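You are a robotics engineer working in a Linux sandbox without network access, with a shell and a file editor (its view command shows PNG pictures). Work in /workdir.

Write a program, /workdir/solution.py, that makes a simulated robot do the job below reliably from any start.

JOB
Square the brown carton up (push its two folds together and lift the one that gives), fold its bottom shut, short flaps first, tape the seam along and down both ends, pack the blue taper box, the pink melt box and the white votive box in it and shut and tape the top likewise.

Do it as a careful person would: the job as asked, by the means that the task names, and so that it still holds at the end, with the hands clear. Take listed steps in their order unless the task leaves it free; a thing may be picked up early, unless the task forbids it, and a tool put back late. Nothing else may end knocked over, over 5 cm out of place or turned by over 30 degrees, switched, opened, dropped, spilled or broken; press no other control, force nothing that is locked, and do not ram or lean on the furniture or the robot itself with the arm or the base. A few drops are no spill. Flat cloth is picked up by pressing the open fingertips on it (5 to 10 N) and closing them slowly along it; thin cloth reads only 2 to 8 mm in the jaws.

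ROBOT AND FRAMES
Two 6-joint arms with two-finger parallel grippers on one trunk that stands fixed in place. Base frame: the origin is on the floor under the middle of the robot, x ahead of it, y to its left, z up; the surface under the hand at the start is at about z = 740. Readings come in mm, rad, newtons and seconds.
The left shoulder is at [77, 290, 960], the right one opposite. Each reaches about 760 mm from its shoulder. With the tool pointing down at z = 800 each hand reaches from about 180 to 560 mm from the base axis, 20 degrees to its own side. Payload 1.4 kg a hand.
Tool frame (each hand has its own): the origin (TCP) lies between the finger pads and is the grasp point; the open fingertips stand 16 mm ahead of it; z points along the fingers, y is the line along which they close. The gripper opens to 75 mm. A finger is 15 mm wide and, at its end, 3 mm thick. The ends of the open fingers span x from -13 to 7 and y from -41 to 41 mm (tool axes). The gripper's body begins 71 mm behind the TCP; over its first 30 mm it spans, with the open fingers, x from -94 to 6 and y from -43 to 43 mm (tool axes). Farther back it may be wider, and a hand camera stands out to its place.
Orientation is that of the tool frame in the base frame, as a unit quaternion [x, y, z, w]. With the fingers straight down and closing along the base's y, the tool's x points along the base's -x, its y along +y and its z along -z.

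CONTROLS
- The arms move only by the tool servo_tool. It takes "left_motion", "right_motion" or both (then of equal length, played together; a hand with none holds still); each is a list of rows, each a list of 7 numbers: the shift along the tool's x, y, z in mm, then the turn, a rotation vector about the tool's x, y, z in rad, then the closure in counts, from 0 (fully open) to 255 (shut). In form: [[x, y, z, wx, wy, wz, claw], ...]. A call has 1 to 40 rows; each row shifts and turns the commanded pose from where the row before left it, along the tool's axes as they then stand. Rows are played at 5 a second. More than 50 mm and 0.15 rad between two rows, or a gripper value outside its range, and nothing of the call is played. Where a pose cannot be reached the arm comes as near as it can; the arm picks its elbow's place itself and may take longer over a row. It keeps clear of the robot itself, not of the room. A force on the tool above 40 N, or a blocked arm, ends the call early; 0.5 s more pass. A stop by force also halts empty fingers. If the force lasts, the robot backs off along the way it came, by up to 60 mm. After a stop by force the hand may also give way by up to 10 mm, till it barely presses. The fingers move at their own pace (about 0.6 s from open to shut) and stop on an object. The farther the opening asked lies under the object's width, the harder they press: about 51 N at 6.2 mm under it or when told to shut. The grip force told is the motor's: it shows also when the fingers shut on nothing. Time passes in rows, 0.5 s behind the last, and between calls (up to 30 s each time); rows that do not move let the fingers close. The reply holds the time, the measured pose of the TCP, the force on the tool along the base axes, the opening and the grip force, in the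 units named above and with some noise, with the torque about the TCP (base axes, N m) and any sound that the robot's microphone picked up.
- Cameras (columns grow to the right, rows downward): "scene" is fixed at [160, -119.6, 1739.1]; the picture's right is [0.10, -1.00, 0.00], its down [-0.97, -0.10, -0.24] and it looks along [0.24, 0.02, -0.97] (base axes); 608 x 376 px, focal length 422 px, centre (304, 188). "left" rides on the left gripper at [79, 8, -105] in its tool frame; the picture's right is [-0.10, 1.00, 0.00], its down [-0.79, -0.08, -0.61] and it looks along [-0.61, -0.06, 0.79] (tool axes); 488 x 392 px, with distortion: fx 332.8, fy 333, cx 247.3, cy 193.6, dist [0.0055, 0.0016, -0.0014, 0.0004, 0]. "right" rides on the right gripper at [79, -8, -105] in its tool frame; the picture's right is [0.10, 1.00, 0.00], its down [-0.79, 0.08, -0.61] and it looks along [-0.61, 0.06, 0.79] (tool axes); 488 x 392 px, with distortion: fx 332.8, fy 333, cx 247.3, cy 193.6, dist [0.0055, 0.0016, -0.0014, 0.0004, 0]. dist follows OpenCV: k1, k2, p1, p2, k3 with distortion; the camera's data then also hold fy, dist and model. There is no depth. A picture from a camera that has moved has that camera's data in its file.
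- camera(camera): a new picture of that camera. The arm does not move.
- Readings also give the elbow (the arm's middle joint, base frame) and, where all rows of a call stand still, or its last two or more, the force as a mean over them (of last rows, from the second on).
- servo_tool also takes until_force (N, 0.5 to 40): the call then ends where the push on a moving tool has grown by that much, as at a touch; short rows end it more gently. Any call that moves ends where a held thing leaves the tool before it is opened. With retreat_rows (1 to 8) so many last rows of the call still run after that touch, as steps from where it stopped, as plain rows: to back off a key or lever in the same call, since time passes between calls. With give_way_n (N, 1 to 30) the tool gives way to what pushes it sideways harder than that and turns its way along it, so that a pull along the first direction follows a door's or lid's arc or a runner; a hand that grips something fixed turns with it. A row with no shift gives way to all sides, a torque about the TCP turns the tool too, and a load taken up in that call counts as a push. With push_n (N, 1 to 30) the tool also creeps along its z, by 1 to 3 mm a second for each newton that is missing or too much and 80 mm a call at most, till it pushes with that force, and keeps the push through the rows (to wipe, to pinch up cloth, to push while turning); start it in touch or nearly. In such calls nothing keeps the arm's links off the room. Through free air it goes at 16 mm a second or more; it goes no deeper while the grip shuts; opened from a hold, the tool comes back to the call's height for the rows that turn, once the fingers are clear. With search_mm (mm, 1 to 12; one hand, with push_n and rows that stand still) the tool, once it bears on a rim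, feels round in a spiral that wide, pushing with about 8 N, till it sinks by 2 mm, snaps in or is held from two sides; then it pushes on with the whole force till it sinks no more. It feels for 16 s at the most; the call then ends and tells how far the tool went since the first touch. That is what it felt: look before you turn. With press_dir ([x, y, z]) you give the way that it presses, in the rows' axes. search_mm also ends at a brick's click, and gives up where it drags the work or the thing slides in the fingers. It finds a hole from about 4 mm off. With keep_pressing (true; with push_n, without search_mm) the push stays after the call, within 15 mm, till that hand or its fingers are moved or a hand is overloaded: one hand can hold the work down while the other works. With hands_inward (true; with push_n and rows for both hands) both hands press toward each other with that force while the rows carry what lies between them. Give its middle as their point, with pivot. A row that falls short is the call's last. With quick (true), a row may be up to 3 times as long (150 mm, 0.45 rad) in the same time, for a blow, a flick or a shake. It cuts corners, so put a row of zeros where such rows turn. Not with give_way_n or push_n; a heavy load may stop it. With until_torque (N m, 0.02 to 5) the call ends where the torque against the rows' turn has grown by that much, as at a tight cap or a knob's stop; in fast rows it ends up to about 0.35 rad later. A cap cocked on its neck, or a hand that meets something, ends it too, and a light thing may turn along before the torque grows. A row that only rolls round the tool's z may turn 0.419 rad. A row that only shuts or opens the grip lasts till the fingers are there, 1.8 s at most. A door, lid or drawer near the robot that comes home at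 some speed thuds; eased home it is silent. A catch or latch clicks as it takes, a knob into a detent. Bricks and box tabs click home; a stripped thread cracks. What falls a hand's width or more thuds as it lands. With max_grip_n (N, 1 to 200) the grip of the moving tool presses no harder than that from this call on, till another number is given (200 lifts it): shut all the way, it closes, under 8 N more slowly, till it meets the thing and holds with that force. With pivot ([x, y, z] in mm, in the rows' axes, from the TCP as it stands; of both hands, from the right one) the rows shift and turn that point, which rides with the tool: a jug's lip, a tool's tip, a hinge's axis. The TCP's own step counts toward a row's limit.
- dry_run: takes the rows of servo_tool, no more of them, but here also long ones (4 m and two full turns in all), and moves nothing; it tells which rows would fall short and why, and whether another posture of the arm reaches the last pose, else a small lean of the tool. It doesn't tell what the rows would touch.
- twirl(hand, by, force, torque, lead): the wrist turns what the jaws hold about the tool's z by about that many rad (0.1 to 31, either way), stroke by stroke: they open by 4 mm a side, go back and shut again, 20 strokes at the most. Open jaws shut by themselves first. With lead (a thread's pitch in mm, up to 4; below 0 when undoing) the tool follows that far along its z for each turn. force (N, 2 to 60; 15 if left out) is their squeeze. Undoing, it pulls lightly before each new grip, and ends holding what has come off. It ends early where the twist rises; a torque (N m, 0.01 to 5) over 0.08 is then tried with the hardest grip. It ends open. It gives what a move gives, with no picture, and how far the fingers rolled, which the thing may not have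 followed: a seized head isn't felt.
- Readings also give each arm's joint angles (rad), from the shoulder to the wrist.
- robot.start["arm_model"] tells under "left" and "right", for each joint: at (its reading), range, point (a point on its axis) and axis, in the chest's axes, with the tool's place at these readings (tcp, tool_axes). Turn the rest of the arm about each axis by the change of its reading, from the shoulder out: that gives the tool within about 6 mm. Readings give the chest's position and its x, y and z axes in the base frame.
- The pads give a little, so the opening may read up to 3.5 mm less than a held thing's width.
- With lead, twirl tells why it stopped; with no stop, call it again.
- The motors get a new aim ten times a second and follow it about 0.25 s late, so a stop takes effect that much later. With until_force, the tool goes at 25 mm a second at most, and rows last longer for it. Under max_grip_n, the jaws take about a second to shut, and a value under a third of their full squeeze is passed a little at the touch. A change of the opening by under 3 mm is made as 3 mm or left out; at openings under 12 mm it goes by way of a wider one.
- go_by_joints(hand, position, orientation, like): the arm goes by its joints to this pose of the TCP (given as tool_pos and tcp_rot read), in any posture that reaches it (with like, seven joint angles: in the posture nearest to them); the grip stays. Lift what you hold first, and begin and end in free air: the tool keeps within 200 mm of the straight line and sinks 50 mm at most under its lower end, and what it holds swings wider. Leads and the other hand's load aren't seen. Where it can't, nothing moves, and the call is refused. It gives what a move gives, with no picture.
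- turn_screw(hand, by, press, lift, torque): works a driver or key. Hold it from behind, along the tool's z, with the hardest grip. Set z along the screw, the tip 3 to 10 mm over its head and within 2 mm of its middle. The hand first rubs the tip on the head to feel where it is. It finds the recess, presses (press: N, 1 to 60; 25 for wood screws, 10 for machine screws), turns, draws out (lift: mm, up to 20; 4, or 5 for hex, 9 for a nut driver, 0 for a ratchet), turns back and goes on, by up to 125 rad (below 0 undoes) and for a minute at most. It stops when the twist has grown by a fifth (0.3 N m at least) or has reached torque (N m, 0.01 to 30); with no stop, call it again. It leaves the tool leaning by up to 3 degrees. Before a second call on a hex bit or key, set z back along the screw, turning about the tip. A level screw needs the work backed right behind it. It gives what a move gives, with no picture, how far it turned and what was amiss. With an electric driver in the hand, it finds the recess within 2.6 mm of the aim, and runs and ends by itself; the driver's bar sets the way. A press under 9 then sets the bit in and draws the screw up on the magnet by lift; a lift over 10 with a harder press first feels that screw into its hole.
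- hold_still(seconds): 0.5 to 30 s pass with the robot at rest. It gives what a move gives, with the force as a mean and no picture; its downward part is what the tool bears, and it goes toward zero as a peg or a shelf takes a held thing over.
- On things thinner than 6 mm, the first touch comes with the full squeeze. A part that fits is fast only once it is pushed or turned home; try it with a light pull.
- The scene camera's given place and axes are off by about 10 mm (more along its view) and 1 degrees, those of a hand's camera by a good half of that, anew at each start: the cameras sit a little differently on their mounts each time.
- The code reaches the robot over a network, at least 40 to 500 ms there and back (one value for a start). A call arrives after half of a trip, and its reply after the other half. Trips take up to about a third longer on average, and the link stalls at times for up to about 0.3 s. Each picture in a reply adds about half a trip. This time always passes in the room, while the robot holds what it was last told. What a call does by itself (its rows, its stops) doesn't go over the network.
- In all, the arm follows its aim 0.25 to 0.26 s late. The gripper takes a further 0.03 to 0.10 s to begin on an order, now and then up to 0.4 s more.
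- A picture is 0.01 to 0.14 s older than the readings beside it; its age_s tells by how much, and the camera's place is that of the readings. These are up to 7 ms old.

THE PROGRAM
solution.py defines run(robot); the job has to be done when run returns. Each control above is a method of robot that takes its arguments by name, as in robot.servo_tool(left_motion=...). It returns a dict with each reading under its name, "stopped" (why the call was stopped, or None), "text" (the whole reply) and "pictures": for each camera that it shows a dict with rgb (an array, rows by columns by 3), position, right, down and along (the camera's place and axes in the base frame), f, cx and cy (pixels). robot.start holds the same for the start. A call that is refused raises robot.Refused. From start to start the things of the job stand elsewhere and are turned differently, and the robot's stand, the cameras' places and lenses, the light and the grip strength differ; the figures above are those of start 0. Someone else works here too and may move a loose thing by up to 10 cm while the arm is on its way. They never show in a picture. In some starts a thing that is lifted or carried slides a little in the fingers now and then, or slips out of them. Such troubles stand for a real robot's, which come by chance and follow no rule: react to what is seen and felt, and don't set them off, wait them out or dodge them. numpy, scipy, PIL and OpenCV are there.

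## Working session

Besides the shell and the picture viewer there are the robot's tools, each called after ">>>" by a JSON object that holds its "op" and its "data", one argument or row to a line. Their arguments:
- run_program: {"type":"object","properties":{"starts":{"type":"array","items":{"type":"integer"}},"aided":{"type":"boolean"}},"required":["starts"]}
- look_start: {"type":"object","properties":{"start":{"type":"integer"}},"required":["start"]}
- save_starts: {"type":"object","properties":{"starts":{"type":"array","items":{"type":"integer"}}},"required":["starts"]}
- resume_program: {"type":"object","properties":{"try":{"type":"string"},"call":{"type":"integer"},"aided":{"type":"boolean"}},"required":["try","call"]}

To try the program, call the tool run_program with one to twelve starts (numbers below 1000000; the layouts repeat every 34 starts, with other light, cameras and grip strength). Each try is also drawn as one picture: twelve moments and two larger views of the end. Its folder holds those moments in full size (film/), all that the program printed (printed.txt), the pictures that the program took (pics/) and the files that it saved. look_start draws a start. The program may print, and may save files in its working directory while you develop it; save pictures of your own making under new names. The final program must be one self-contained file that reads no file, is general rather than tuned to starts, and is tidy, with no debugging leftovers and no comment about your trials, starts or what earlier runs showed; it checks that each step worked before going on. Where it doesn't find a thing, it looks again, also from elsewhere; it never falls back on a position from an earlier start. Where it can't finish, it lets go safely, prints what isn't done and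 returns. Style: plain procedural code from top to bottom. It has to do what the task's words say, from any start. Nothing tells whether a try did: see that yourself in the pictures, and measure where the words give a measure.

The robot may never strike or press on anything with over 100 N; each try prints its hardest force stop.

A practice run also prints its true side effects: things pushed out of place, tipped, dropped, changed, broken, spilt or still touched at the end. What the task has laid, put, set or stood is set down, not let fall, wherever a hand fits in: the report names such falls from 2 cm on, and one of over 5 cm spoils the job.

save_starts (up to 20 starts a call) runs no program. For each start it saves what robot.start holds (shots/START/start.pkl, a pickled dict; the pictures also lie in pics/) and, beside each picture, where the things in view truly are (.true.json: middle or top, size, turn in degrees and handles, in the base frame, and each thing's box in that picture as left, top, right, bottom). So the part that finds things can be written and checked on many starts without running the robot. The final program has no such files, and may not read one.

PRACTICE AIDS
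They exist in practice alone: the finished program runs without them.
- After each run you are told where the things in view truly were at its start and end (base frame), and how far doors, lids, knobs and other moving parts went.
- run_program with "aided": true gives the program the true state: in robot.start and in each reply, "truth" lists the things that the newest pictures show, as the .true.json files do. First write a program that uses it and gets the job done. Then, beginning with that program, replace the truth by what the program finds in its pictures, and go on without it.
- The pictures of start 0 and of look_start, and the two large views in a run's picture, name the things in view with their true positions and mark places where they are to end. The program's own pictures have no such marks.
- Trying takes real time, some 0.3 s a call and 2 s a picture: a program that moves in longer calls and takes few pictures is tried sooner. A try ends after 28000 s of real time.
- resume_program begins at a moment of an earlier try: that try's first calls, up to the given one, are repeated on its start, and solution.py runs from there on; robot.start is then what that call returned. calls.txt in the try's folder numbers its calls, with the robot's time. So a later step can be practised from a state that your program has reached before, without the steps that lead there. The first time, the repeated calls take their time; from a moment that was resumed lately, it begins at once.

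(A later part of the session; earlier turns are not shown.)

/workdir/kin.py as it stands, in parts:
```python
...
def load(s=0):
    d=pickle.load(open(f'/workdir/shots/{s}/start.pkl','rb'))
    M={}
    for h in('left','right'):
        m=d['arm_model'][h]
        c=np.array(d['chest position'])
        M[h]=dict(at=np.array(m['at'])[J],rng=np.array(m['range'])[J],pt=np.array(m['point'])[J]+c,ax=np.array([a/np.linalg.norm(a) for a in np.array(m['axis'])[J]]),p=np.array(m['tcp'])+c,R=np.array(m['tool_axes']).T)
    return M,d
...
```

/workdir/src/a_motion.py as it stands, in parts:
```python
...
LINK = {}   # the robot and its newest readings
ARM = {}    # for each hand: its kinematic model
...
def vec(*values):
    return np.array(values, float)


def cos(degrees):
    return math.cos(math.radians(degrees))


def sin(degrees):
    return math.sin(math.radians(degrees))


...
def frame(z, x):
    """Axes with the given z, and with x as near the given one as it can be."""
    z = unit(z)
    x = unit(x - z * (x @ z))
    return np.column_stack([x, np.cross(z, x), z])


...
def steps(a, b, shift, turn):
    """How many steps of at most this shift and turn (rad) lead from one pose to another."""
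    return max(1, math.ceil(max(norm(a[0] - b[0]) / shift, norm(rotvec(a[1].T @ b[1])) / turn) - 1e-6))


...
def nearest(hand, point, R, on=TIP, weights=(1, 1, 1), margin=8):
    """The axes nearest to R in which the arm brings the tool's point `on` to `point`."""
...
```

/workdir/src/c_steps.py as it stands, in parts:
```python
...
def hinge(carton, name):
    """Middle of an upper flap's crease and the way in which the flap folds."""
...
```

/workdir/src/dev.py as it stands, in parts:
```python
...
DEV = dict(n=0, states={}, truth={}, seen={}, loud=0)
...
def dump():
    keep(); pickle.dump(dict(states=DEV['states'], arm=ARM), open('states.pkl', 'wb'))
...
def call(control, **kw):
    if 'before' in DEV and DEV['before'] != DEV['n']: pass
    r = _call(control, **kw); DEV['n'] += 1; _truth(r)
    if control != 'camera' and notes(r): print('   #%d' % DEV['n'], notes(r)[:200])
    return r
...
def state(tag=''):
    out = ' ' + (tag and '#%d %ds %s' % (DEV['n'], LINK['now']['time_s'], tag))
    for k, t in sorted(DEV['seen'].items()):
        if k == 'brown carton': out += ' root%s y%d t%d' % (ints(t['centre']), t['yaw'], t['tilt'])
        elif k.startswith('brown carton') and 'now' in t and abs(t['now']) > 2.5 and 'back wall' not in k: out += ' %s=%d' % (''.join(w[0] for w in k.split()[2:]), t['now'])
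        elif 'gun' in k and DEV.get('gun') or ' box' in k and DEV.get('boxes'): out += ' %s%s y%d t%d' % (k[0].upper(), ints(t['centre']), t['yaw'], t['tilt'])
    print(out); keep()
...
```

```bash
cd /workdir && cat src/c_steps.py
```

```text
# ---------------------------------------------------------------- the carton

LENGTH, WIDTH, DEPTH, FLAP, BOARD = 210.0, 150.0, 101.0, 75.0, 3.5


def sides(carton):
    """Directions along the standing carton (toward the left arm) and across it (toward the robot)."""
    return heading(carton['yaw']), heading(carton['yaw'] + 90)


def hinge(carton, name):
    """Middle of an upper flap's crease and the way in which the flap folds."""
    along, across = sides(carton)
    sign = 1 if name.startswith('near') else -1
    top = vec(*carton['middle'][:2], carton['rim'])
    if name.endswith('end'):
        return top + along * sign * LENGTH / 2 - Z * BOARD, -sign * heading(carton['yaw'] + carton['shear'])
    return top + heading(carton['yaw'] + 90 + carton['shear']) * sign * WIDTH / 2, -sign * across


def drag_flat(flat, middle, yaw):
    """Slides the flat carton with a fingertip of each hand pressing on it."""
    def spot(hand, share):
        turned = flat['yaw'] + wrap(yaw - flat['yaw']) * share
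        return flat['middle'] + (middle - flat['middle']) * share + about(Z, turned) @ spots[hand]

    def touch(hand, share, height, force=None, offset=0):
        point = spot(hand, share) + Z * height + offset
        out = heading(bearing(point - shoulder(hand)))
        return way(point, nearest(hand, point, frame(-Z, -out)), force, 0)

    across = about(Z, -(flat['yaw'] + wrap(yaw - flat['yaw']) / 2)) @ Y
    across = across * min(125 / max(abs(across[0]), 1e-3), 100 / max(abs(across[1]), 1e-3))
    spots = dict(left=across, right=-across)
    for hand in HANDS:
        travel(hand, touch(hand, 0, 50))
    move({hand: [touch(hand, 0, 14)] for hand in HANDS}, tries=1)
    play({hand: [touch(hand, 0, 9, -Z * 3), touch(hand, 0, 9, -Z * 8)] for hand in HANDS}, shift=5)
    lag = {hand: level(place(hand)) - level(spot(hand, 0)) for hand in HANDS}
    for shares in ((0.25, 0.5), (0.75, 1), (1,), (1,)):
        missing = {hand: level(spot(hand, shares[-1]) + lag[hand]) - level(place(hand)) for hand in HANDS}
        if shares == (1,) and max(map(norm, missing.values())) < 8:
            break
        for hand in HANDS:
            adopt(hand, [Z])
        play({hand: [touch(hand, share, 9, unit(missing[hand]) * 2.5 - Z * 8, lag[hand]) for share in shares] for hand in HANDS}, shift=12)
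    for hand in HANDS:
        adopt(hand, [Z])
    tips = {hand: place(hand) + Z * 45 for hand in HANDS}
    play({hand: [way(tips[hand], nearest(hand, tips[hand], pose(hand)[1]))] for hand in HANDS}, shift=15)
    park()


def pin_lower_layer(flat, tilt=30):
    """Stands the left fingertip on the strip by which the lower flap outreaches the upper one."""
    right, ahead = heading(flat['yaw']), heading(flat['yaw'] + 90)
    pin = frame(right * sin(14) - Z * cos(tilt) + ahead * sin(tilt), ahead * 0.42 - right)
    edge = flat['middle'] - right * 65 - ahead * (DEPTH / 2 + FLAP)
    spot = flat['middle'] - right * 50 + ahead * 45
    down = nearest('right', spot + Z * 45, frame(-Z - right * 0.45, right))
    travel('right', way(spot + Z * 45, down, gap=0))
    travel('left', way(edge - ahead * 20 + Z * 50, pin, gap=0))
    move(dict(left=[way(edge - ahead * 20 + Z * 17, pin)], right=[way(spot + Z * 18, down)]), tries=1)
    foot = edge - ahead * 20 + Z * 3
    play(dict(left=[way(foot, pin, -Z * force) for force in (3, 8, 12)],
              right=[way(spot + Z * 9, down, -Z * force) for force in (3, 10, 19)]), shift=6)
    pressed = place('left')[2]
    play(dict(left=[way(foot, pin, -Z * 4), way(foot, pin, -Z * 1.5)]))
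    edge[2] = place('left')[2]; print('    table', pressed, edge[2])

    def show(tag): print('    ', tag, ints(10 * vec((place('left') - edge) @ right, (place('left') - edge) @ ahead, (place('left') - edge)[2])), end=''); state()
    adopt('left', [Z])
    play(dict(left=[way(edge - ahead * 6, pin, -Z), way(edge, pin, ahead * 3.5 - Z / 2)]), shift=4); show('at edge')
    edge = edge + ahead * ((place('left') - edge) @ ahead)
    for attempt in range(4):
        adopt('left', [ahead])
        play(dict(left=[way(edge + Z * 7 + ahead * 4, pin, ahead * 3.5 + Z)]), shift=3); show('risen')
        if place('left')[2] - edge[2] > 5:
            break
    play(dict(left=[way(edge + Z * 5 + ahead * 6, pin, ahead * 4)]), shift=5); show('in')
    play(dict(left=[way(edge + Z * 3.5 + ahead * 6, pin, ahead * push - Z * force) for push, force in ((4, 2), (4.5, 5), (4, 8), (2.5, 14))]), shift=3); show('pressed')
    print('    dz', place('left')[2] - pressed)
    lift_off('right', 40); show('alone')
    return 1.5 < place('left')[2] - pressed < 6.5


def square_up(flat):
    """Holds the lower layer down with a fingertip, pushes the far fold toward the other and lifts it."""
    right, ahead = heading(flat['yaw']), heading(flat['yaw'] + 90)
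    crease = flat['middle'] + right * 35

    def fold(angle, force=0.0, out=0, up=0):
        radius = np.interp(angle, [0, 15, 45], [148, 148, 130]) + out
        lean = np.interp(angle, [0, 15, 60], [25, 25, 50])
        point = crease + right * radius * cos(angle) + Z * (radius * sin(angle) + up) - ahead * np.interp(angle, [45, 120], [70, -15])
        return way(point, frame(-right * sin(lean) - Z * cos(lean), -ahead), -right * force, 0)

    print(pin_lower_layer(flat))
    foot = place('left')
    def show(tag): print('    ', tag, ints(10 * (place('left') - foot)), ints(place('right')), end=''); state()
    travel('right', fold(0, out=20, up=45))
    move(dict(right=[fold(0, out=20, up=12)]), tries=1)
    play(dict(right=[fold(0, out=20, up=-2)]), shift=8); show('down')
    play(dict(right=[fold(0, 2, out=-4), fold(0, 4, out=-4)]), shift=6); show('touch')
    crease = crease + right * ((place('right') - crease) @ right - 148)
    adopt('right', [right, Z])
    play(dict(right=[fold(*step) for step in ((0, 4.5), (4, 4.5), (8, 4.5), (16, 4), (25, 3), (35, 2), (45, 1))]), shift=6); show('lift')
    play(dict(right=[fold(angle) for angle in range(54, 145, 6)]), shift=12); show('arc')
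    play(dict(right=[fold(angle) for angle in range(140, 59, -10)]), shift=15)
    (p, R), (q, Q) = pose('left'), pose('right')
    move(dict(left=[(p + Z * 12, R), (p + Z * 25 - ahead * 22, R), (p + Z * 90 - ahead * 30 - right * 60, R)],
              right=[(q + right * 20 + Z * 10, Q), (q + right * 40 + Z * 30, Q), (q + right * 60 + Z * 50, Q)]))


def stand_up(edge, inward, middle, yaw, tall, camera):
    """Takes the lying carton by the edge of its upper flap and stands it with that flap on top.

    `inward` points from that edge into the carton; the flap ends on the carton's side toward `yaw`.
    """
    def hold(crease, azimuth, pitch, back=0, gap=None):
        down = heading(azimuth) * cos(pitch) - Z * sin(pitch)
        side = heading(azimuth + 90 * camera)
        fingers = down * cos(30) - side * sin(30)
        return way(crease - down * 42 + side * 15 - fingers * back, frame(fingers, side), gap=gap, on=0 * TIP)

    start, azimuth = edge + inward * FLAP, bearing(inward)
    end = vec(*middle[:2], TABLE + tall) + heading(yaw) * (WIDTH / 2 + 2)
    travel('right', hold(start + Z * 10, azimuth, 26, 105, 75))
    move(dict(right=[hold(start - Z * 20, azimuth, 26, 70)]), tries=1)
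    move(dict(right=[hold(start - Z * 16, azimuth, 26, 40), hold(start - Z * 8, azimuth, 26)]), tries=1)
    play(dict(right=[hold(start - Z * 4, azimuth, 26, gap=37), hold(start, azimuth, 26, gap=0)]), rest=4, max_grip_n=200)
    state('pinched')
    path = []
    for share, pitch, height in ((0.05, 40, 225), (0.2, 60, 248), (0.4, 85, tall + 49), (0.6, 96, tall + 24), (1, 96, tall + 14)):
        crease = level(start + (end - start) * share) + Z * height
        path.append(hold(crease, azimuth + wrap(yaw - azimuth) * share, pitch))
    play(dict(right=path), shift=20)
    play(dict(right=[hold(end, yaw, 92)]), shift=8)
    grip('right', 45)
    lift_off('right', 75)


def lift_off(hand, rise):
    """Raises the hand straight up."""
    point, R = place(hand), pose(hand)[1]
    move({hand: [way(point + Z * up, nearest(hand, point + Z * up, R)) for up in (rise / 3, rise * 2 / 3, rise)]})


RAMP = vec(-25, 0, -3)   # on the sloping back of the shut fingers


def fold_flap(hand, carton, name):
    """Presses a standing flap over by its edge, then pushes its face flat."""
    crease, inward = hinge(carton, name)
    if name.endswith('side'):
        crease = crease + sides(carton)[0] * 25

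    def at(ahead, up, tilt, force, on):
        point = crease + inward * ahead + Z * up
        R = nearest(hand, point, frame(-Z * cos(tilt) - inward * sin(tilt), -inward), on)
        return way(point, R, force, 0, on)

    def edge(angle, push, press):
        return at(76 * sin(angle) - 2 * cos(angle), 76 * cos(angle) + 2 * sin(angle), 33, inward * push - Z * press, RAMP)

    def face(angle, tilt, press, radius=50):
        force = inward * min(cos(angle), 0) * press / 2 - Z * press
        return at(radius * sin(angle) - 2 * cos(angle), radius * cos(angle) + 2 * sin(angle), tilt, force, TIP)

    travel(hand, at(-10, 110, 33, None, RAMP))
    move({hand: [at(-10, 86, 33, None, RAMP)]}, tries=1)
    path = [edge(0, 1, 4), edge(14, 2, 8), edge(28, 2, 8), edge(42, 2, 8), edge(56, 1, 8), edge(70, 0, 8),
            face(82, 28, 8), face(94, 20, 8)]
    back = [face(70, 20, 2, 45), face(40, 20, 0)]
    if name.endswith('end'):
        path.append(face(106, 15, 7))
    for step in path:
        if not move({hand: [step]}, shift=8):
            break
    move({hand: back}, shift=8, rest=0)
    move({hand: [at(30, 105, 15, None, TIP)]}, rest=0)


def crease_flap(carton, name):
    """Squeezes a half-folded short flap toward the inside of its wall, so that it stays down."""
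    crease, inward = hinge(carton, name)
    across = unit(np.cross(Z, inward))
    across = across * np.sign(across @ sides(carton)[1])

    def at(outer, gap, up, press=0):
        point = crease + inward * (gap / 2 - outer) + across * 22 + Z * up
        return way(point, nearest('right', point, frame(across * 0.08 - Z, across), weights=(1, 1, 1)), -Z * press, gap)

    travel('right', at(15, 58, 95))
    move(dict(right=[at(15, 58, 55)]), tries=1)
    for up, press in ((30, 3), (8, 6), (-15, 6), (-34, 5), (-46, 4)):
        move(dict(right=[at(13, 56, up, press)]), shift=8)
    for gap in (40, 25):
        move(dict(right=[at(5, gap, -46, 3)]), rest=3, max_grip_n=25)
    move(dict(right=[at(7, 42, -46, 2), at(10, 56, -36, 1), at(13, 60, -10), at(15, 62, 30)]), shift=8)
    move(dict(right=[at(15, 62, 100)]), rest=0)


def hold_shut(carton):
    """Presses both long flaps flat with the left fingers astride the seam, and keeps them so."""
    along = sides(carton)[0]
    point = vec(*carton['middle'][:2], carton['rim']) + along * 55
    R = frame(-along * sin(35) - Z * cos(35), along)
    travel('left', way(point + Z * 100, R, gap=75))
    move(dict(left=[way(point + Z * 60, R)]), tries=2)
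    for height, gap, force in ((42, 70, 4), (30, 58, 10), (18, 46, 12), (8, 40, 13), (4, 40, 15)):
        move(dict(left=[way(point + Z * height, R, -Z * force, gap)]), shift=8, rest=2)


# ---------------------------------------------------------------- the tape gun
# Its frame: origin in the roller, x along the handle toward the roller, y toward the roll of tape.

def on_handle(back, tilt, camera, up=0):
    """Where the tool holds the handle, in the gun's frame; camera is 1 for the camera toward the roller."""
    return vec(-back, 35, up), frame(vec(sin(tilt), 0, -cos(tilt)), camera * vec(cos(tilt), 0, sin(tilt)))


def holding(gun, grasp, back=0, gap=None):
    R = gun[1] @ grasp[1]
    return way(gun[0] + gun[1] @ grasp[0] - R[:, 2] * back, R, gap=gap, on=0 * TIP)


def shift_gun(gun, goal):
    """Lays the gun down in another pose."""
    grasp = on_handle(205, 0, -1)
    travel('right', holding(gun, grasp, 75, 60))
    move(dict(right=[holding(gun, grasp)]), tries=2)
    grip('right', 0)
    play(dict(right=[holding(gun, grasp, 22), holding(goal, grasp, 22)]))
    play(dict(right=[holding(goal, grasp)]), shift=10)
    grip('right', 60)
    lift_off('right', 90)


def take_gun(gun):
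    grasp = on_handle(210, 20, 1, 6)
    travel('right', holding(gun, grasp, 90, 60))
    move(dict(right=[holding(gun, grasp)]), tries=2)
    grip('right', 0)
    inside = [(*(grasp[1].T @ (vec(x, y, 0) - grasp[0])), r) for x, y, r in ((-280, 35, 22), (-109, 62, 60), (-50, 20, 32), (0, 0, 28))]
    HAND['right'].update(load=(Z * 4, np.array(inside[1][:3])), held=inside)
    p, R = holding(gun, grasp)[:2]
    play(dict(right=[(p + Z * 90, R)]))
    return grasp


def lay_gun(gun, grasp):
    p, R = holding(gun, grasp)[:2]
    travel('right', (p + Z * 70, R))
    move(dict(right=[(p + Z * 15, R)]), tries=1)
    HAND['right'].update(load=None, held=[])
    play(dict(right=[(p, R)]), shift=6)
    grip('right', 60)
    move(dict(right=[holding(gun, grasp, 90)]))


def tape_seam(carton, grasp):
    """Rolls tape up the far end, along the seam and down the near end, and cuts it."""
    along, across = sides(carton)
    top = vec(*carton['middle'][:2], carton['rim'] + BOARD / 2)
    roller = grasp[1].T @ -grasp[0]
    wall, deck = LENGTH / 2 + 14.5, 13.0

    def at(ahead, up, slope, push=0.0, press=0.0):
        nose = -(along * cos(slope) + Z * sin(slope))
        R = frame(np.cross(nose, Z * cos(slope) - along * sin(slope)), nose) @ grasp[1]
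        return way(top + along * ahead + Z * up, R, along * push - Z * press, on=roller)

    def roll(*stations):
        for station in stations:
            adopt('right', [along, Z], roller)
            play(dict(right=[at(*station)]), shift=6, turn=0.05)
            P = place('right', roller) - top; print('   #%d' % DEV['n'], station, ints((P @ along, P @ across, P[2])))

    travel('right', at(-wall - 40, -20, 86))
    move(dict(right=[at(-wall - 14, -55, 86)]), tries=2)
    snap('left')
    roll((-wall, -55, 86, 1), (-wall, -55, 86, 4.5), (-wall, -35, 86, 4.5, -1), (-wall, -17, 86, 4.5, -1), (-wall - 3, -8, 85), (-wall - 3, 22, 80))
    move(dict(right=[at(-80, 22, 76)]), shift=8)
    roll((-80, deck, 76, 0, 2), (-80, deck, 76, 0, 5), (-60, deck, 78, 1, 5), (-40, deck, 78, 1, 5))
    snap('left'); state('half')
    point, R = place('left'), pose('left')[1]
    move(dict(left=[way(point, R), way(point + Z * 25 + along * 10, R, gap=0)]), shift=10)
    point = top + along * 45 - across * 58
    R = nearest('left', point, frame(-0.45 * along + 0.5 * across - 0.7 * Z, along))
    move(dict(left=[way(point + Z * 25, R), way(point + Z * 6, R)]), tries=1)
    play(dict(left=[way(point, R, -Z * 4)]))
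    adopt('left', [Z])
    play(dict(left=[way(point, R, -Z * force) for force in (9, 14, 18)]))
    state('steady')
    roll(*[(ahead, deck, slope, 0, 5) for ahead, slope in ((-15, 75), (15, 70), (45, 62), (70, 52), (88, 43))])
    snap('left', 'scene'); state('end of top')
    roll((92, 22, 40))
    for station in ((wall + 14, 22, 38), (wall + 14, -10, 38), (wall + 10, -45, 38)):
        move(dict(right=[at(*station)]), shift=8); snap('left')
    state('before wall')
    roll((wall, -45, 38, -2), (wall, -45, 38, -4.5)); snap('left', 'scene'); state('pressed')
    return at, roll
```

```bash
cd /workdir && cat src/dev.py src/dev2.py body.py body_full.py mk.sh
```

```text
# ======== dev harness
import pickle, glob, os, json, time, sys
np.set_printoptions(precision=1, suppress=True, linewidth=170)
DEV = dict(n=0, states={}, truth={}, seen={}, loud=0)
def ints(v): return '(' + ','.join('%d' % round(a) for a in v) + ')'
def notes(r):
    return ' | '.join(l for l in r['text'].split('\n') if l and not l.startswith(('stops so far', 'left_', 'right_', 'time_s', 'chest', 'left joints', 'right joints', 'truth')))
def _truth(r):
    if isinstance(r.get('truth'), list):
        DEV['seen'] = {t['name']: t for t in r['truth']}; DEV['truth'].update(DEV['seen'])
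def keep():
    DEV['states'][DEV['n']] = pickle.dumps((HAND, ROOM, {k: v for k, v in LINK['now'].items() if k not in ('pictures', 'arm_model')}, DEV['truth']))
def dump():
    keep(); pickle.dump(dict(states=DEV['states'], arm=ARM), open('states.pkl', 'wb'))
_call = call
def call(control, **kw):
    if 'before' in DEV and DEV['before'] != DEV['n']: pass
    r = _call(control, **kw); DEV['n'] += 1; _truth(r)
    if control != 'camera' and notes(r): print('   #%d' % DEV['n'], notes(r)[:200])
    return r
_play = play
def play(ways, *a, **kw):
    if not DEV.get('inmove'): keep()
    ok = _play(ways, *a, **kw); keep()
    if DEV['loud']:
        out = '#%d' % DEV['n']
        for h in ways:
            q, Q = pose(h); p, R = ways[h][-1][:2]
            out += ' %s %s e%s r%s F%s w%.0f' % (h[0].upper(), ints(p + R @ TIP), ints(q + Q @ TIP - p - R @ TIP), ints(np.degrees(rotvec(Q @ R.T))), ints(LINK['now'][h + '_ft_force']), opening(h))
        print(out, end=''); state()
    return ok
def state(tag=''):
    out = ' ' + (tag and '#%d %ds %s' % (DEV['n'], LINK['now']['time_s'], tag))
    for k, t in sorted(DEV['seen'].items()):
        if k == 'brown carton': out += ' root%s y%d t%d' % (ints(t['centre']), t['yaw'], t['tilt'])
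        elif k.startswith('brown carton') and 'now' in t and abs(t['now']) > 2.5 and 'back wall' not in k: out += ' %s=%d' % (''.join(w[0] for w in k.split()[2:]), t['now'])
        elif 'gun' in k and DEV.get('gun') or ' box' in k and DEV.get('boxes'): out += ' %s%s y%d t%d' % (k[0].upper(), ints(t['centre']), t['yaw'], t['tilt'])
    print(out); keep()
def begin(robot, run=None, n=0):
    LINK.update(robot=robot, now=robot.start); DEV['n'] = n
    if run:
        old = pickle.load(open(glob.glob('/workdir/runs/%s_*' % run)[0] + '/states.pkl', 'rb'))
        ARM.update(old['arm']); DEV['states'] = {k: v for k, v in old['states'].items() if k <= n}
        if n not in DEV['states']: print('WARNING: state of call', max(DEV['states']))
        hand, room, now, DEV['truth'] = pickle.loads(DEV['states'][max(DEV['states'])]); HAND.update(hand); ROOM.update(room)
        if 'left_tool_pos' not in robot.start: LINK['now'] = now
    else: load_arms(robot.start)
    _truth(robot.start)
def run(robot):
    import traceback
    try: body(robot)
    except Exception: print(" <- ".join("%s:%d" % (f.name, f.lineno) for f in traceback.extract_tb(sys.exc_info()[2])[::-1]), repr(sys.exc_info()[1]))
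    dump()
def snap(*names):
    for n in names: call('camera', camera=n)
    keep()
def ang(n): return DEV['truth'].get('brown carton ' + n, {}).get('now')
def true_shear(): return ang('left wall') if 'brown carton left wall' in DEV['seen'] else ang('right wall') if 'brown carton right wall' in DEV['seen'] else 180 - ang('back wall')
def true_carton():
    t = DEV['truth']['brown carton']; e = heading(t['yaw']); phi = true_shear(); r = vec(*t['centre'])
    up = r[2] < 830
    d = about(Z, -phi if up else phi) @ e; k = np.cross(Z, e) * (-1 if up else 1)
    c = r + d * 75 + k * 1.75
    yaw = 135 + wrap(t['yaw'] - 135, 180)
    return dict(middle=level(c), yaw=yaw, shear=wrap(bearing(d) - yaw - 90, 180), rim=r[2] + 50.5)
def true_gun():
    t = DEV['truth']['green tape gun']
    return vec(*t['centre']) + about(Z, t['yaw']) @ vec(141, -52, 0), about(Z, t['yaw'])
def true_flat():
    t = DEV['truth']['brown carton']
    return dict(middle=level(vec(*t['centre']) + heading(t['yaw']) * 75), yaw=t['yaw'])
def true_lying():
    t = DEV['truth']['brown carton']; e = heading(t['yaw']); a = np.cross(Z, e); phi = true_shear()
    return vec(*t['centre']) + Z * (3.5 + 150 * sin(phi)) + e * 150 * cos(phi) - a * 125.5, a
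def standing():
    c = true_carton(); ROOM['blocks'] = [(c['middle'], heading(c['yaw']), (118, 88), c['rim'] + 77)]; return c
if os.environ.get('MOCK'):
    def true_lying(): return vec(315, -45, 893), X
    def true_carton(): return dict(middle=vec(450, -120, 740), yaw=145, shear=0, rim=916 if not ROOM.get('upright') else 843)
def whole(h,q,gap=None):
    P,r=balls(h,q,gap); pts=forward(h,q)[2]
    return np.vstack([P,[pts[1]+(pts[2]-pts[1])*t for t in (0,0.33,0.66,1)]]),np.r_[r,[50]*4]
def apart(A,B): return (np.linalg.norm(A[0][:,None]-B[0][None],axis=2)-A[1][:,None]-B[1][None]).min()
def margin(h,q):
    rng=ARM[h]['range']; return np.degrees(np.minimum(q-rng[:,0]-[0,0,0.35,0,0,0],rng[:,1]-q)).min()
def shelf(h,q):
    P,r=balls(h,q); out=np.column_stack([P[:,0]-160,P[:,2]-870])
    return (np.linalg.norm(np.maximum(out,0),axis=1)+np.minimum(out.max(axis=1),0)-r).min()
if os.environ.get('MOCK'):
    _plan=plan
    def plan(ways,*a):
        st=_plan(ways,*a); n=len(next(iter(st.values()))); worst=[1e3,1e3,1e3]
        for i in range(1,n):
            q={h:(st[h][i]['q'] if h in st else HAND[h]['q']) for h in HANDS}
            worst=np.minimum(worst,[apart(whole('left',q['left']),whole('right',q['right'])),min(shelf(h,q[h]) for h in st),min(margin(h,q[h]) for h in st)])
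        if worst[0]<25 or worst[1]<10 or worst[2]<3:
            import traceback
            print('CHECK #%d'%DEV['n'],'apart %d shelf %d margin %d'%tuple(worst),[('%s:%d'%(f.name,f.lineno)) for f in traceback.extract_stack() if f.name not in('play','move','plan','travel')][-1])
        return st
def body(robot):
    begin(robot, '058', 51)
    for name in ('near end', 'far end'):
        fold_flap('right', standing(), name); state(name); DEV['loud'] = 1
        crease_flap(standing(), name); DEV['loud'] = 0; park(); snap('scene'); state('creased')
    for name in ('far side', 'near side'):
        DEV['loud'] = 1; fold_flap('left', standing(), name); DEV['loud'] = 0; park(); snap('scene'); state(name)
    hold_shut(standing()); state('held')
def body(robot):
    begin(robot); park(); snap('scene'); state('start')
    flat = true_flat()
    drag_flat(flat, vec(470, -135, 740), -93); snap('scene'); state('dragged')
    square_up(true_flat() if not os.environ.get('MOCK') else dict(middle=vec(470,-135,740),yaw=-93)); state('squared')
    flat = true_flat(); ROOM['blocks'] = [(flat['middle'] + Y * 75, Y, (140, 130), 900)]
    park(); snap('scene'); state('parked')
    stand_up(*true_lying(), vec(450, -120, 740), 145 + 90, 176, -1); snap('scene'); state('stood')
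    if not os.environ.get('MOCK') and DEV['truth']['brown carton']['centre'][2] < 840: return
    for hand, name in (('right', 'near end'), ('right', 'far end'), ('left', 'far side'), ('left', 'near side')):
        standing(); park(); snap('scene'); state(name)
        fold_flap(hand, standing(), name, hand == 'right'); DEV['loud'] = 0
    park(); snap('scene'); state('folded')
    hold_shut(standing()); state('held')
    c = true_carton(); ROOM['blocks'] = [(c['middle'], heading(c['yaw']), (110, 80), c['rim'] + 5)]
    gun = vec(462, -443, 769) + about(Z, 6) @ vec(141, -52, 0), about(Z, 6); ROOM['home'] = gun
    roll = vec(425, -415, 769); G = about(Z, 68); goal = roll - G @ vec(-109, 62, 0), G
    shift_gun(gun, goal); snap('right'); DEV['gun'] = 1; state('gun')
    if 'green tape gun' in DEV['seen']: goal = true_gun()
    ROOM['gun'] = goal; ROOM['grasp'] = take_gun(goal); snap('right'); state('taken')
    ROOM['carton'] = true_carton()
    tape_seam(ROOM['carton'], ROOM['grasp'])
cat src/a_motion.py $(ls src/b_*.py 2>/dev/null) src/c_steps.py $(ls src/d_*.py 2>/dev/null) src/dev.py src/dev2.py body.py > solution.py && if [ -n "$1" ]; then python mock.py "$@" | grep -E 'MOCK|Trouble|Error|CHECK' | cut -c1-220 | tail -${T:-24}; fi
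```

```bash
cd /workdir && cat off.py trf.py mock.py && cat > t6.py <<'E'
exec(open('off.py').read())
import itertools
RAMP = vec(-25, 0, -3)
for rim in (916,843):
  for c,e in (((450,-120),145),((450,-120),130),((450,-120),115),((430,-80),120),((430,-80),135),((410,-60),125),((420,-120),115),((400,-100),120)):
    carton=dict(middle=vec(*c,740),yaw=e,shear=0,rim=rim); out=''
    for hand,name,T in (('right','near end',40),('right','far end',40),('left','far side',33),('left','near side',33)):
        cr,inw=hinge(carton,name); out+=' | '+name[0]+name.split()[1][0]
        for a in (0,70):
            p=cr+inw*76*sin(a)+Z*76*cos(a)
            R=nearest(hand,p,frame(-Z*cos(T)-inw*sin(T),-inw),RAMP)
            z=R[:,2]; out+=' t%d r%d'%(math.degrees(math.atan2(-z@inw,-z[2])), math.degrees(math.asin(z@np.cross(Z,inw))))
    print(rim,c,e,out)
E
python t6.py
```

```text
"""offline use of the sources"""
import pickle,glob,os

for f in sorted(glob.glob('/workdir/src/[a-d]_*.py'))+['/workdir/src/dev.py','/workdir/src/dev2.py']: exec(open(f).read())
class Rb: start=pickle.load(open('/workdir/shots/18/start.pkl','rb'))
begin(Rb)
def states(run): return pickle.load(open(glob.glob('/workdir/runs/%s*'%run)[0]+'/states.pkl','rb'))['states']
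def at_call(run,n):
    st=states(run); H,room,now,DEV['truth']=pickle.loads(st[max(k for k in st if k<=n)]); DEV['seen']=DEV['truth']
    HAND.update(H); ROOM.update(room); LINK['now']=now
"""trf.py RUN first last hand flapname : tip in hinge coordinates"""
import sys
exec(open('off.py').read())
st=states(sys.argv[1]); h=sys.argv[4]; name=sys.argv[5]
for k in sorted(st):
    if int(sys.argv[2])<=k<=int(sys.argv[3]):
        H,room,now,T=pickle.loads(st[k]); LINK['now']=now; HAND.update(H); DEV['truth']=DEV['seen']=T
        c=true_carton(); p,i=hinge(c,name); s=np.cross(Z,i); d=place(h)-p; R=pose(h)[1]
        print('#%d in %d up %d side %d | tilt %d lean %d xskew %d F%s w%d'%(k,d@i,d[2],d@s,np.degrees(np.arctan2(-R[:,2]@i,-R[2,2])),np.degrees(np.arcsin(R[:,2]@s)),np.degrees(np.arcsin(R[:,0]@s)),ints(vec(*now[h+'_ft_force'])@np.c_[i,s,Z]),opening(h)),end=''); state()
"""mock.py START | RUN CALL : runs solution.py on a kinematic stand-in (no physics)."""
import sys,glob,pickle,os,runpy,numpy as np,kin,lay,traceback
from scipy.spatial.transform import Rotation as Rot
class Mock:
    class Refused(Exception): pass
    def __init__(s,start,run=None,n=0):
        s.M,s.start=kin.load(start); s.q={h:s.M[h]['at'].copy() for h in s.M}; s.truth=list(lay.things(start).values()); s.t=0; s.claw={h:0 for h in s.M}
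        s.pics=s.start['pictures']
        if run:
            st=pickle.load(open(run+'/states.pkl','rb'))['states']; H,room,now,truth=pickle.loads(st[max(k for k in st if k<=n)])
            s.q={h:H[h]['q'] for h in H}; s.cmd={h:H[h]['aim'] for h in H}; s.claw={h:H[h]['claw'] for h in H}
            s.truth=[dict(v,name=k) for k,v in truth.items()]
            s.start=s.reply()
        else:
            s.cmd={h:kin.fk(s.M[h],s.q[h])[:2] for h in s.M}; s.start=dict(s.start,truth=s.truth)
    def reply(s):
        r=dict(time_s=s.t,stopped=None,text='',pictures={},truth=s.truth)
        for h in s.M:
            p,R=kin.fk(s.M[h],s.q[h])[:2]
            r.update({h+'_tool_pos':p.tolist(),h+'_tcp_rot':Rot.from_matrix(R).as_quat().tolist(),h+'_ft_force':[0,0,0],h+'_moment':[0,0,0],h+'_gripper_width':75-s.claw[h]/255*75,h+'_finger_force':0,h+'_joint angles':np.insert(s.q[h],2,0).tolist()})
        return r
    def servo_tool(s,**kw):
        LAG=np.radians([0.4,1.0,1.05,1.3,1.0,0.85])
        for h in s.M:
            rows=kw.get(h+'_motion') or []
            assert len(rows)<=40
            for r in rows:
                assert np.linalg.norm(r[:3])<=50 and np.linalg.norm(r[3:6])<=0.15 and 0<=r[6]<=255,r
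                p,R=s.cmd[h]; s.cmd[h]=(p+R@r[:3],R@Rot.from_rotvec(r[3:6]).as_matrix()); s.claw[h]=r[6]
                q,e=kin.ik(s.M[h],*s.cmd[h],s.q[h])
                if e>3: print('MOCK: out of reach',h,s.cmd[h][0],e)
                s.q[h]=np.clip(s.q[h],q-LAG,q+LAG)
        s.t+=0.8+0.2*max(len(kw.get(h+'_motion') or []) for h in s.M)
        return s.reply()
    def hold_still(s,seconds): s.t+=seconds; return s.reply()
    def camera(s,camera): return dict(pictures={camera:s.pics[camera]},text='',truth=s.truth)
if len(sys.argv)>2:
    run=glob.glob('/workdir/runs/%s_*'%sys.argv[1])[0]; r=Mock(int(run.split('start')[1])%34,run,int(sys.argv[2]))
else: r=Mock(int(sys.argv[1]))
os.makedirs('/tmp/mock',exist_ok=True); os.chdir('/tmp/mock'); os.environ['MOCK']='1'
runpy.run_path('/workdir/solution.py')['run'](r); print('MOCK END, time %.0f'%r.t)
916 (450, -120) 145  | ne t33 r14 t30 r14 | fe t39 r7 t40 r2 | fs t32 r24 t28 r25 | ns t38 r-15 t35 r-12
916 (450, -120) 130  | ne t38 r7 t37 r8 | fe t39 r0 t39 r0 | fs t36 r18 t33 r17 | ns t35 r-20 t32 r-20
916 (450, -120) 115  | ne t39 r0 t39 r0 | fe t39 r0 t39 r0 | fs t39 r13 t35 r8 | ns t29 r-26 t24 r-28
916 (430, -80) 120  | ne t39 r0 t39 r0 | fe t39 r0 t39 r0 | fs t35 r7 t33 r3 | ns t31 r-18 t27 r-19
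916 (430, -80) 135  | ne t38 r7 t37 r7 | fe t39 r0 t39 r0 | fs t34 r12 t32 r12 | ns t34 r-12 t32 r-11
916 (410, -60) 125  | ne t39 r0 t39 r0 | fe t39 r0 t39 r0 | fs t34 r5 t33 r3 | ns t32 r-13 t30 r-13
916 (420, -120) 115  | ne t39 r0 t39 r0 | fe t39 r0 t39 r0 | fs t37 r10 t34 r6 | ns t30 r-22 t26 r-23
916 (400, -100) 120  | ne t39 r0 t39 r0 | fe t39 r0 t39 r0 | fs t35 r7 t33 r5 | ns t32 r-16 t29 r-16
843 (450, -120) 145  | ne t36 r5 t34 r7 | fe t39 r7 t40 r2 | fs t30 r18 t27 r21 | ns t35 r-10 t33 r-7
843 (450, -120) 130  | ne t39 r0 t39 r1 | fe t39 r0 t39 r0 | fs t34 r13 t32 r13 | ns t33 r-15 t31 r-16
843 (450, -120) 115  | ne t39 r0 t39 r0 | fe t39 r0 t39 r0 | fs t36 r8 t33 r4 | ns t28 r-19 t24 r-23
843 (430, -80) 120  | ne t39 r0 t39 r0 | fe t39 r0 t39 r0 | fs t33 r1 t32 r0 | ns t30 r-11 t28 r-13
843 (430, -80) 135  | ne t39 r0 t39 r0 | fe t39 r0 t39 r0 | fs t33 r6 t32 r6 | ns t33 r-6 t32 r-6
843 (410, -60) 125  | ne t39 r0 t39 r0 | fe t39 r0 t39 r0 | fs t32 r0 t32 r0 | ns t32 r-6 t31 r-7
843 (420, -120) 115  | ne t39 r0 t39 r0 | fe t39 r0 t39 r0 | fs t34 r5 t33 r1 | ns t30 r-15 t26 r-18
843 (400, -100) 120  | ne t39 r0 t39 r0 | fe t39 r0 t39 r0 | fs t33 r1 t32 r0 | ns t31 r-9 t30 r-11
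```

```bash
cd /workdir && python - <<'E'
import re
s=open('src/dev.py').read()
s=s.replace("pickle.dump(dict(states=DEV['states'], arm=ARM), open('states.pkl', 'wb'))","pickle.dump(dict(states=DEV['states'], arm=ARM), open('states.pkl', 'wb')); json.dump(DEV.get('marks', []), open('marks.json', 'w'))")
s=s.replace("""def begin(robot, run=None, n=0):
""","""def sig(r): return [round(r['time_s'], 1)] + [round(v) for v in [*r['left_tool_pos'], *r['right_tool_pos']]]
def mark(name):
    call('hold_still', seconds=0.5); DEV.setdefault('marks', []).append((name, DEV['n'], sig(LINK['now']))); state('== ' + name)
def stages(robot, *steps, first=None, last=None):
    at = None
    if robot.start.get('time_s', 0) > 0:
        me = np.array(sig(robot.start)); best = None
        for f in sorted(glob.glob('/workdir/runs/*/marks.json'))[-150:]:
            for name, n, s in json.load(open(f)):
                d = np.abs(me - s) @ ([5] + [1] * 6)
                if best is None or d < best[0]: best = d, f.split('/')[-2], name, n
        print('resumed', best); begin(robot, best[1], best[3]); at = best[2]
    else: begin(robot)
    at = first or at
    for step in steps:
        if at and step.__name__ != at: continue
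        if not at: mark(step.__name__)
        at = None; step(); dump()
        if step.__name__ == last: break
    mark(steps[steps.index(step) + 1].__name__ if step is not steps[-1] else 'end')
def begin(robot, run=None, n=0):
""")
s=s.replace("glob.glob('/workdir/runs/%s_*' % run)[0]","glob.glob('/workdir/runs/%s*' % run)[0]")
open('src/dev.py','w').write(s)
E
python lay.py | head -40
```

```text
 0 d    0    0 | C  378 -105  -90 | B  374  208    2 | P  308  113   13 | W  562   83  116 | G    -    -    -
 1 d    0  -50 | C  354 -190  -69 | B  305  115  -13 | P  280   -3    1 | W  475   58 -121 | G    -    -    -
 2 d  100  -50 | C    -    -    - | B  456  144  178 | P  389   23 -169 | W  641   47  -28 | G    -    -    -
 3 d   50    0 | C  453 -145  -78 | B  377  168 -171 | P  490   57   -9 | W  612   90  -90 | G    -    -    -
 4 d  150  100 | C  513  -79  -83 | B  479  277 -178 | P  455  144   -8 | W  728  294   58 | G    -    -    -
 5 d   50  100 | C  428  -58  -73 | B  564  310    2 | P  342  209 -169 | W  554  181  -54 | G    -    -    -
 6 d  100  -50 | C  478 -155  -90 | B  448  100    2 | P  423   15   -4 | W  631  120  120 | G    -    -    -
 7 d  100   50 | C  474  -61  -79 | B  721  151 -122 | P  411  109    7 | W  558  176  142 | G    -    -    -
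 8 d  100  -50 | C    -    -    - | B  512   73 -124 | P  355   11 -169 | W  368  119   39 | G    -    -    -
 9 d  150  -50 | C    -    -    - | B  640  112  -19 | P  482  111    6 | W  683    4    2 | G    -    -    -
10 d  100   50 | C  435  -85  -91 | B  485  228    5 | P  465  116  114 | W  613  126 -169 | G    -    -    -
11 d  100 -100 | C  429 -194  -86 | B  622   74 -148 | P  464  -10  149 | W  620  -39    1 | G    -    -    -
12 d  150 -100 | C  488 -231  -99 | B  521   78  -33 | P  436  -44   10 | W  702  -30   24 | G    -    -    -
13 d  150    0 | C  528 -105  -90 | B  458  185  155 | P  473   65   -4 | W  700  106  105 | G    -    -    -
14 d  100  -50 | C    -    -    - | B  469  122   18 | P  393   29  176 | W  672  132   61 | G    -    -    -
15 d    0    0 | C  422 -120 -102 | B  394  181    0 | P  386   63 -177 | W  553   79    2 | G    -    -    -
16 d  100    0 | C  498 -128  -99 | B  429  183    2 | P  395  108   -7 | W  601   84  150 | G    -    -    -
17 d   50    0 | C  428 -105  -90 | B  500  104 -110 | P  359  116 -158 | W  614  112  106 | G    -    -    -
18 d   50   50 | C  428  -55  -90 | B  398  200    2 | P  396  118    5 | W  628  174 -110 | G    -    -    -
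19 d    0  -50 | C    -    -    - | B  348  100    2 | P  323   15   -4 | W  546   51   79 | G    -    -    -
20 d  150  -50 | C  491 -165  -63 | B  461  105   11 | P  436   -2  177 | W  672  -43  -72 | G    -    -    -
21 d   50    0 | C  458 -144 -119 | B  479  169   -7 | P  335   70  -18 | W  563   58  142 | G    -    -    -
22 d  150  100 | C  461  -20  -94 | B  574  238    0 | P  508  168    2 | W  434  309    8 | G    -    -    -
23 d    0   50 | C  411 -144  -12 | B  391  189  -96 | P  538  227   14 | W  541   98  -38 | G  412 -443    6
24 d    0    0 | C  378 -105  -90 | B  348  150    2 | P  323   65   -4 | W  602   99   79 | G    -    -    -
25 d  150  100 | C  510  -60  -87 | B  471  296  -12 | P  403  177   87 | W  659  198  -13 | G    -    -    -
26 d   50    0 | C  375 -165   11 | B  380  178  -10 | P  374   54 -157 | W  514   77 -174 | G    -    -    -
27 d    0    0 | C  419 -142  -98 | B  575  157  -87 | P  394  100  163 | W  275  197   97 | G    -    -    -
28 d   50   50 | C  408  -63  -90 | B  382  196   -5 | P  396  113   -6 | W  555  207  157 | G    -    -    -
29 d  150  -50 | C    -    -    - | B  470  129  -20 | P  549   22    8 | W  740  101   15 | G    -    -    -
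30 d   50  -50 | C    -    -    - | B  449  135  -15 | P  346   11 -172 | W  541   23  160 | G    -    -    -
31 d   50   50 | C  337  -21  -83 | B  388  248   -7 | P  490  130   -2 | W  623  120  107 | G    -    -    -
32 d  100  -50 | C    -    -    - | B  458  126  -12 | P  662  111  -25 | W  484    9  -19 | G    -    -    -
33 d   50 -100 | C    -    -    - | B  374   78 -159 | P  342  -35   18 | W  543    4  152 | G    -    -    -
purple wax rosette 32 [348. 286. 766. 132.  38.  38.  39.] [348. 286. 766. 132.]
teal wax rosette 27 [ 408.  286.  766. -154.   40.   40.   39.] [ 408.  286.  766. -154.]
pink wax bloom 32 [348. 344. 766.  95.  34.  34.  39.] [348. 344. 766.  95.]
concrete candle trough 18 [428. 540. 763. -90. 250. 120.  46.] [428. 540. 763. -90.]
plant board 21 [408. 315. 750. -90. 112. 176.  20.] [408. 315. 750. -90.]
tall wax cactus 10 [ 468.  315.  782. -117.   24.   24.   71.] [ 468.  315.  782. -117.]
```

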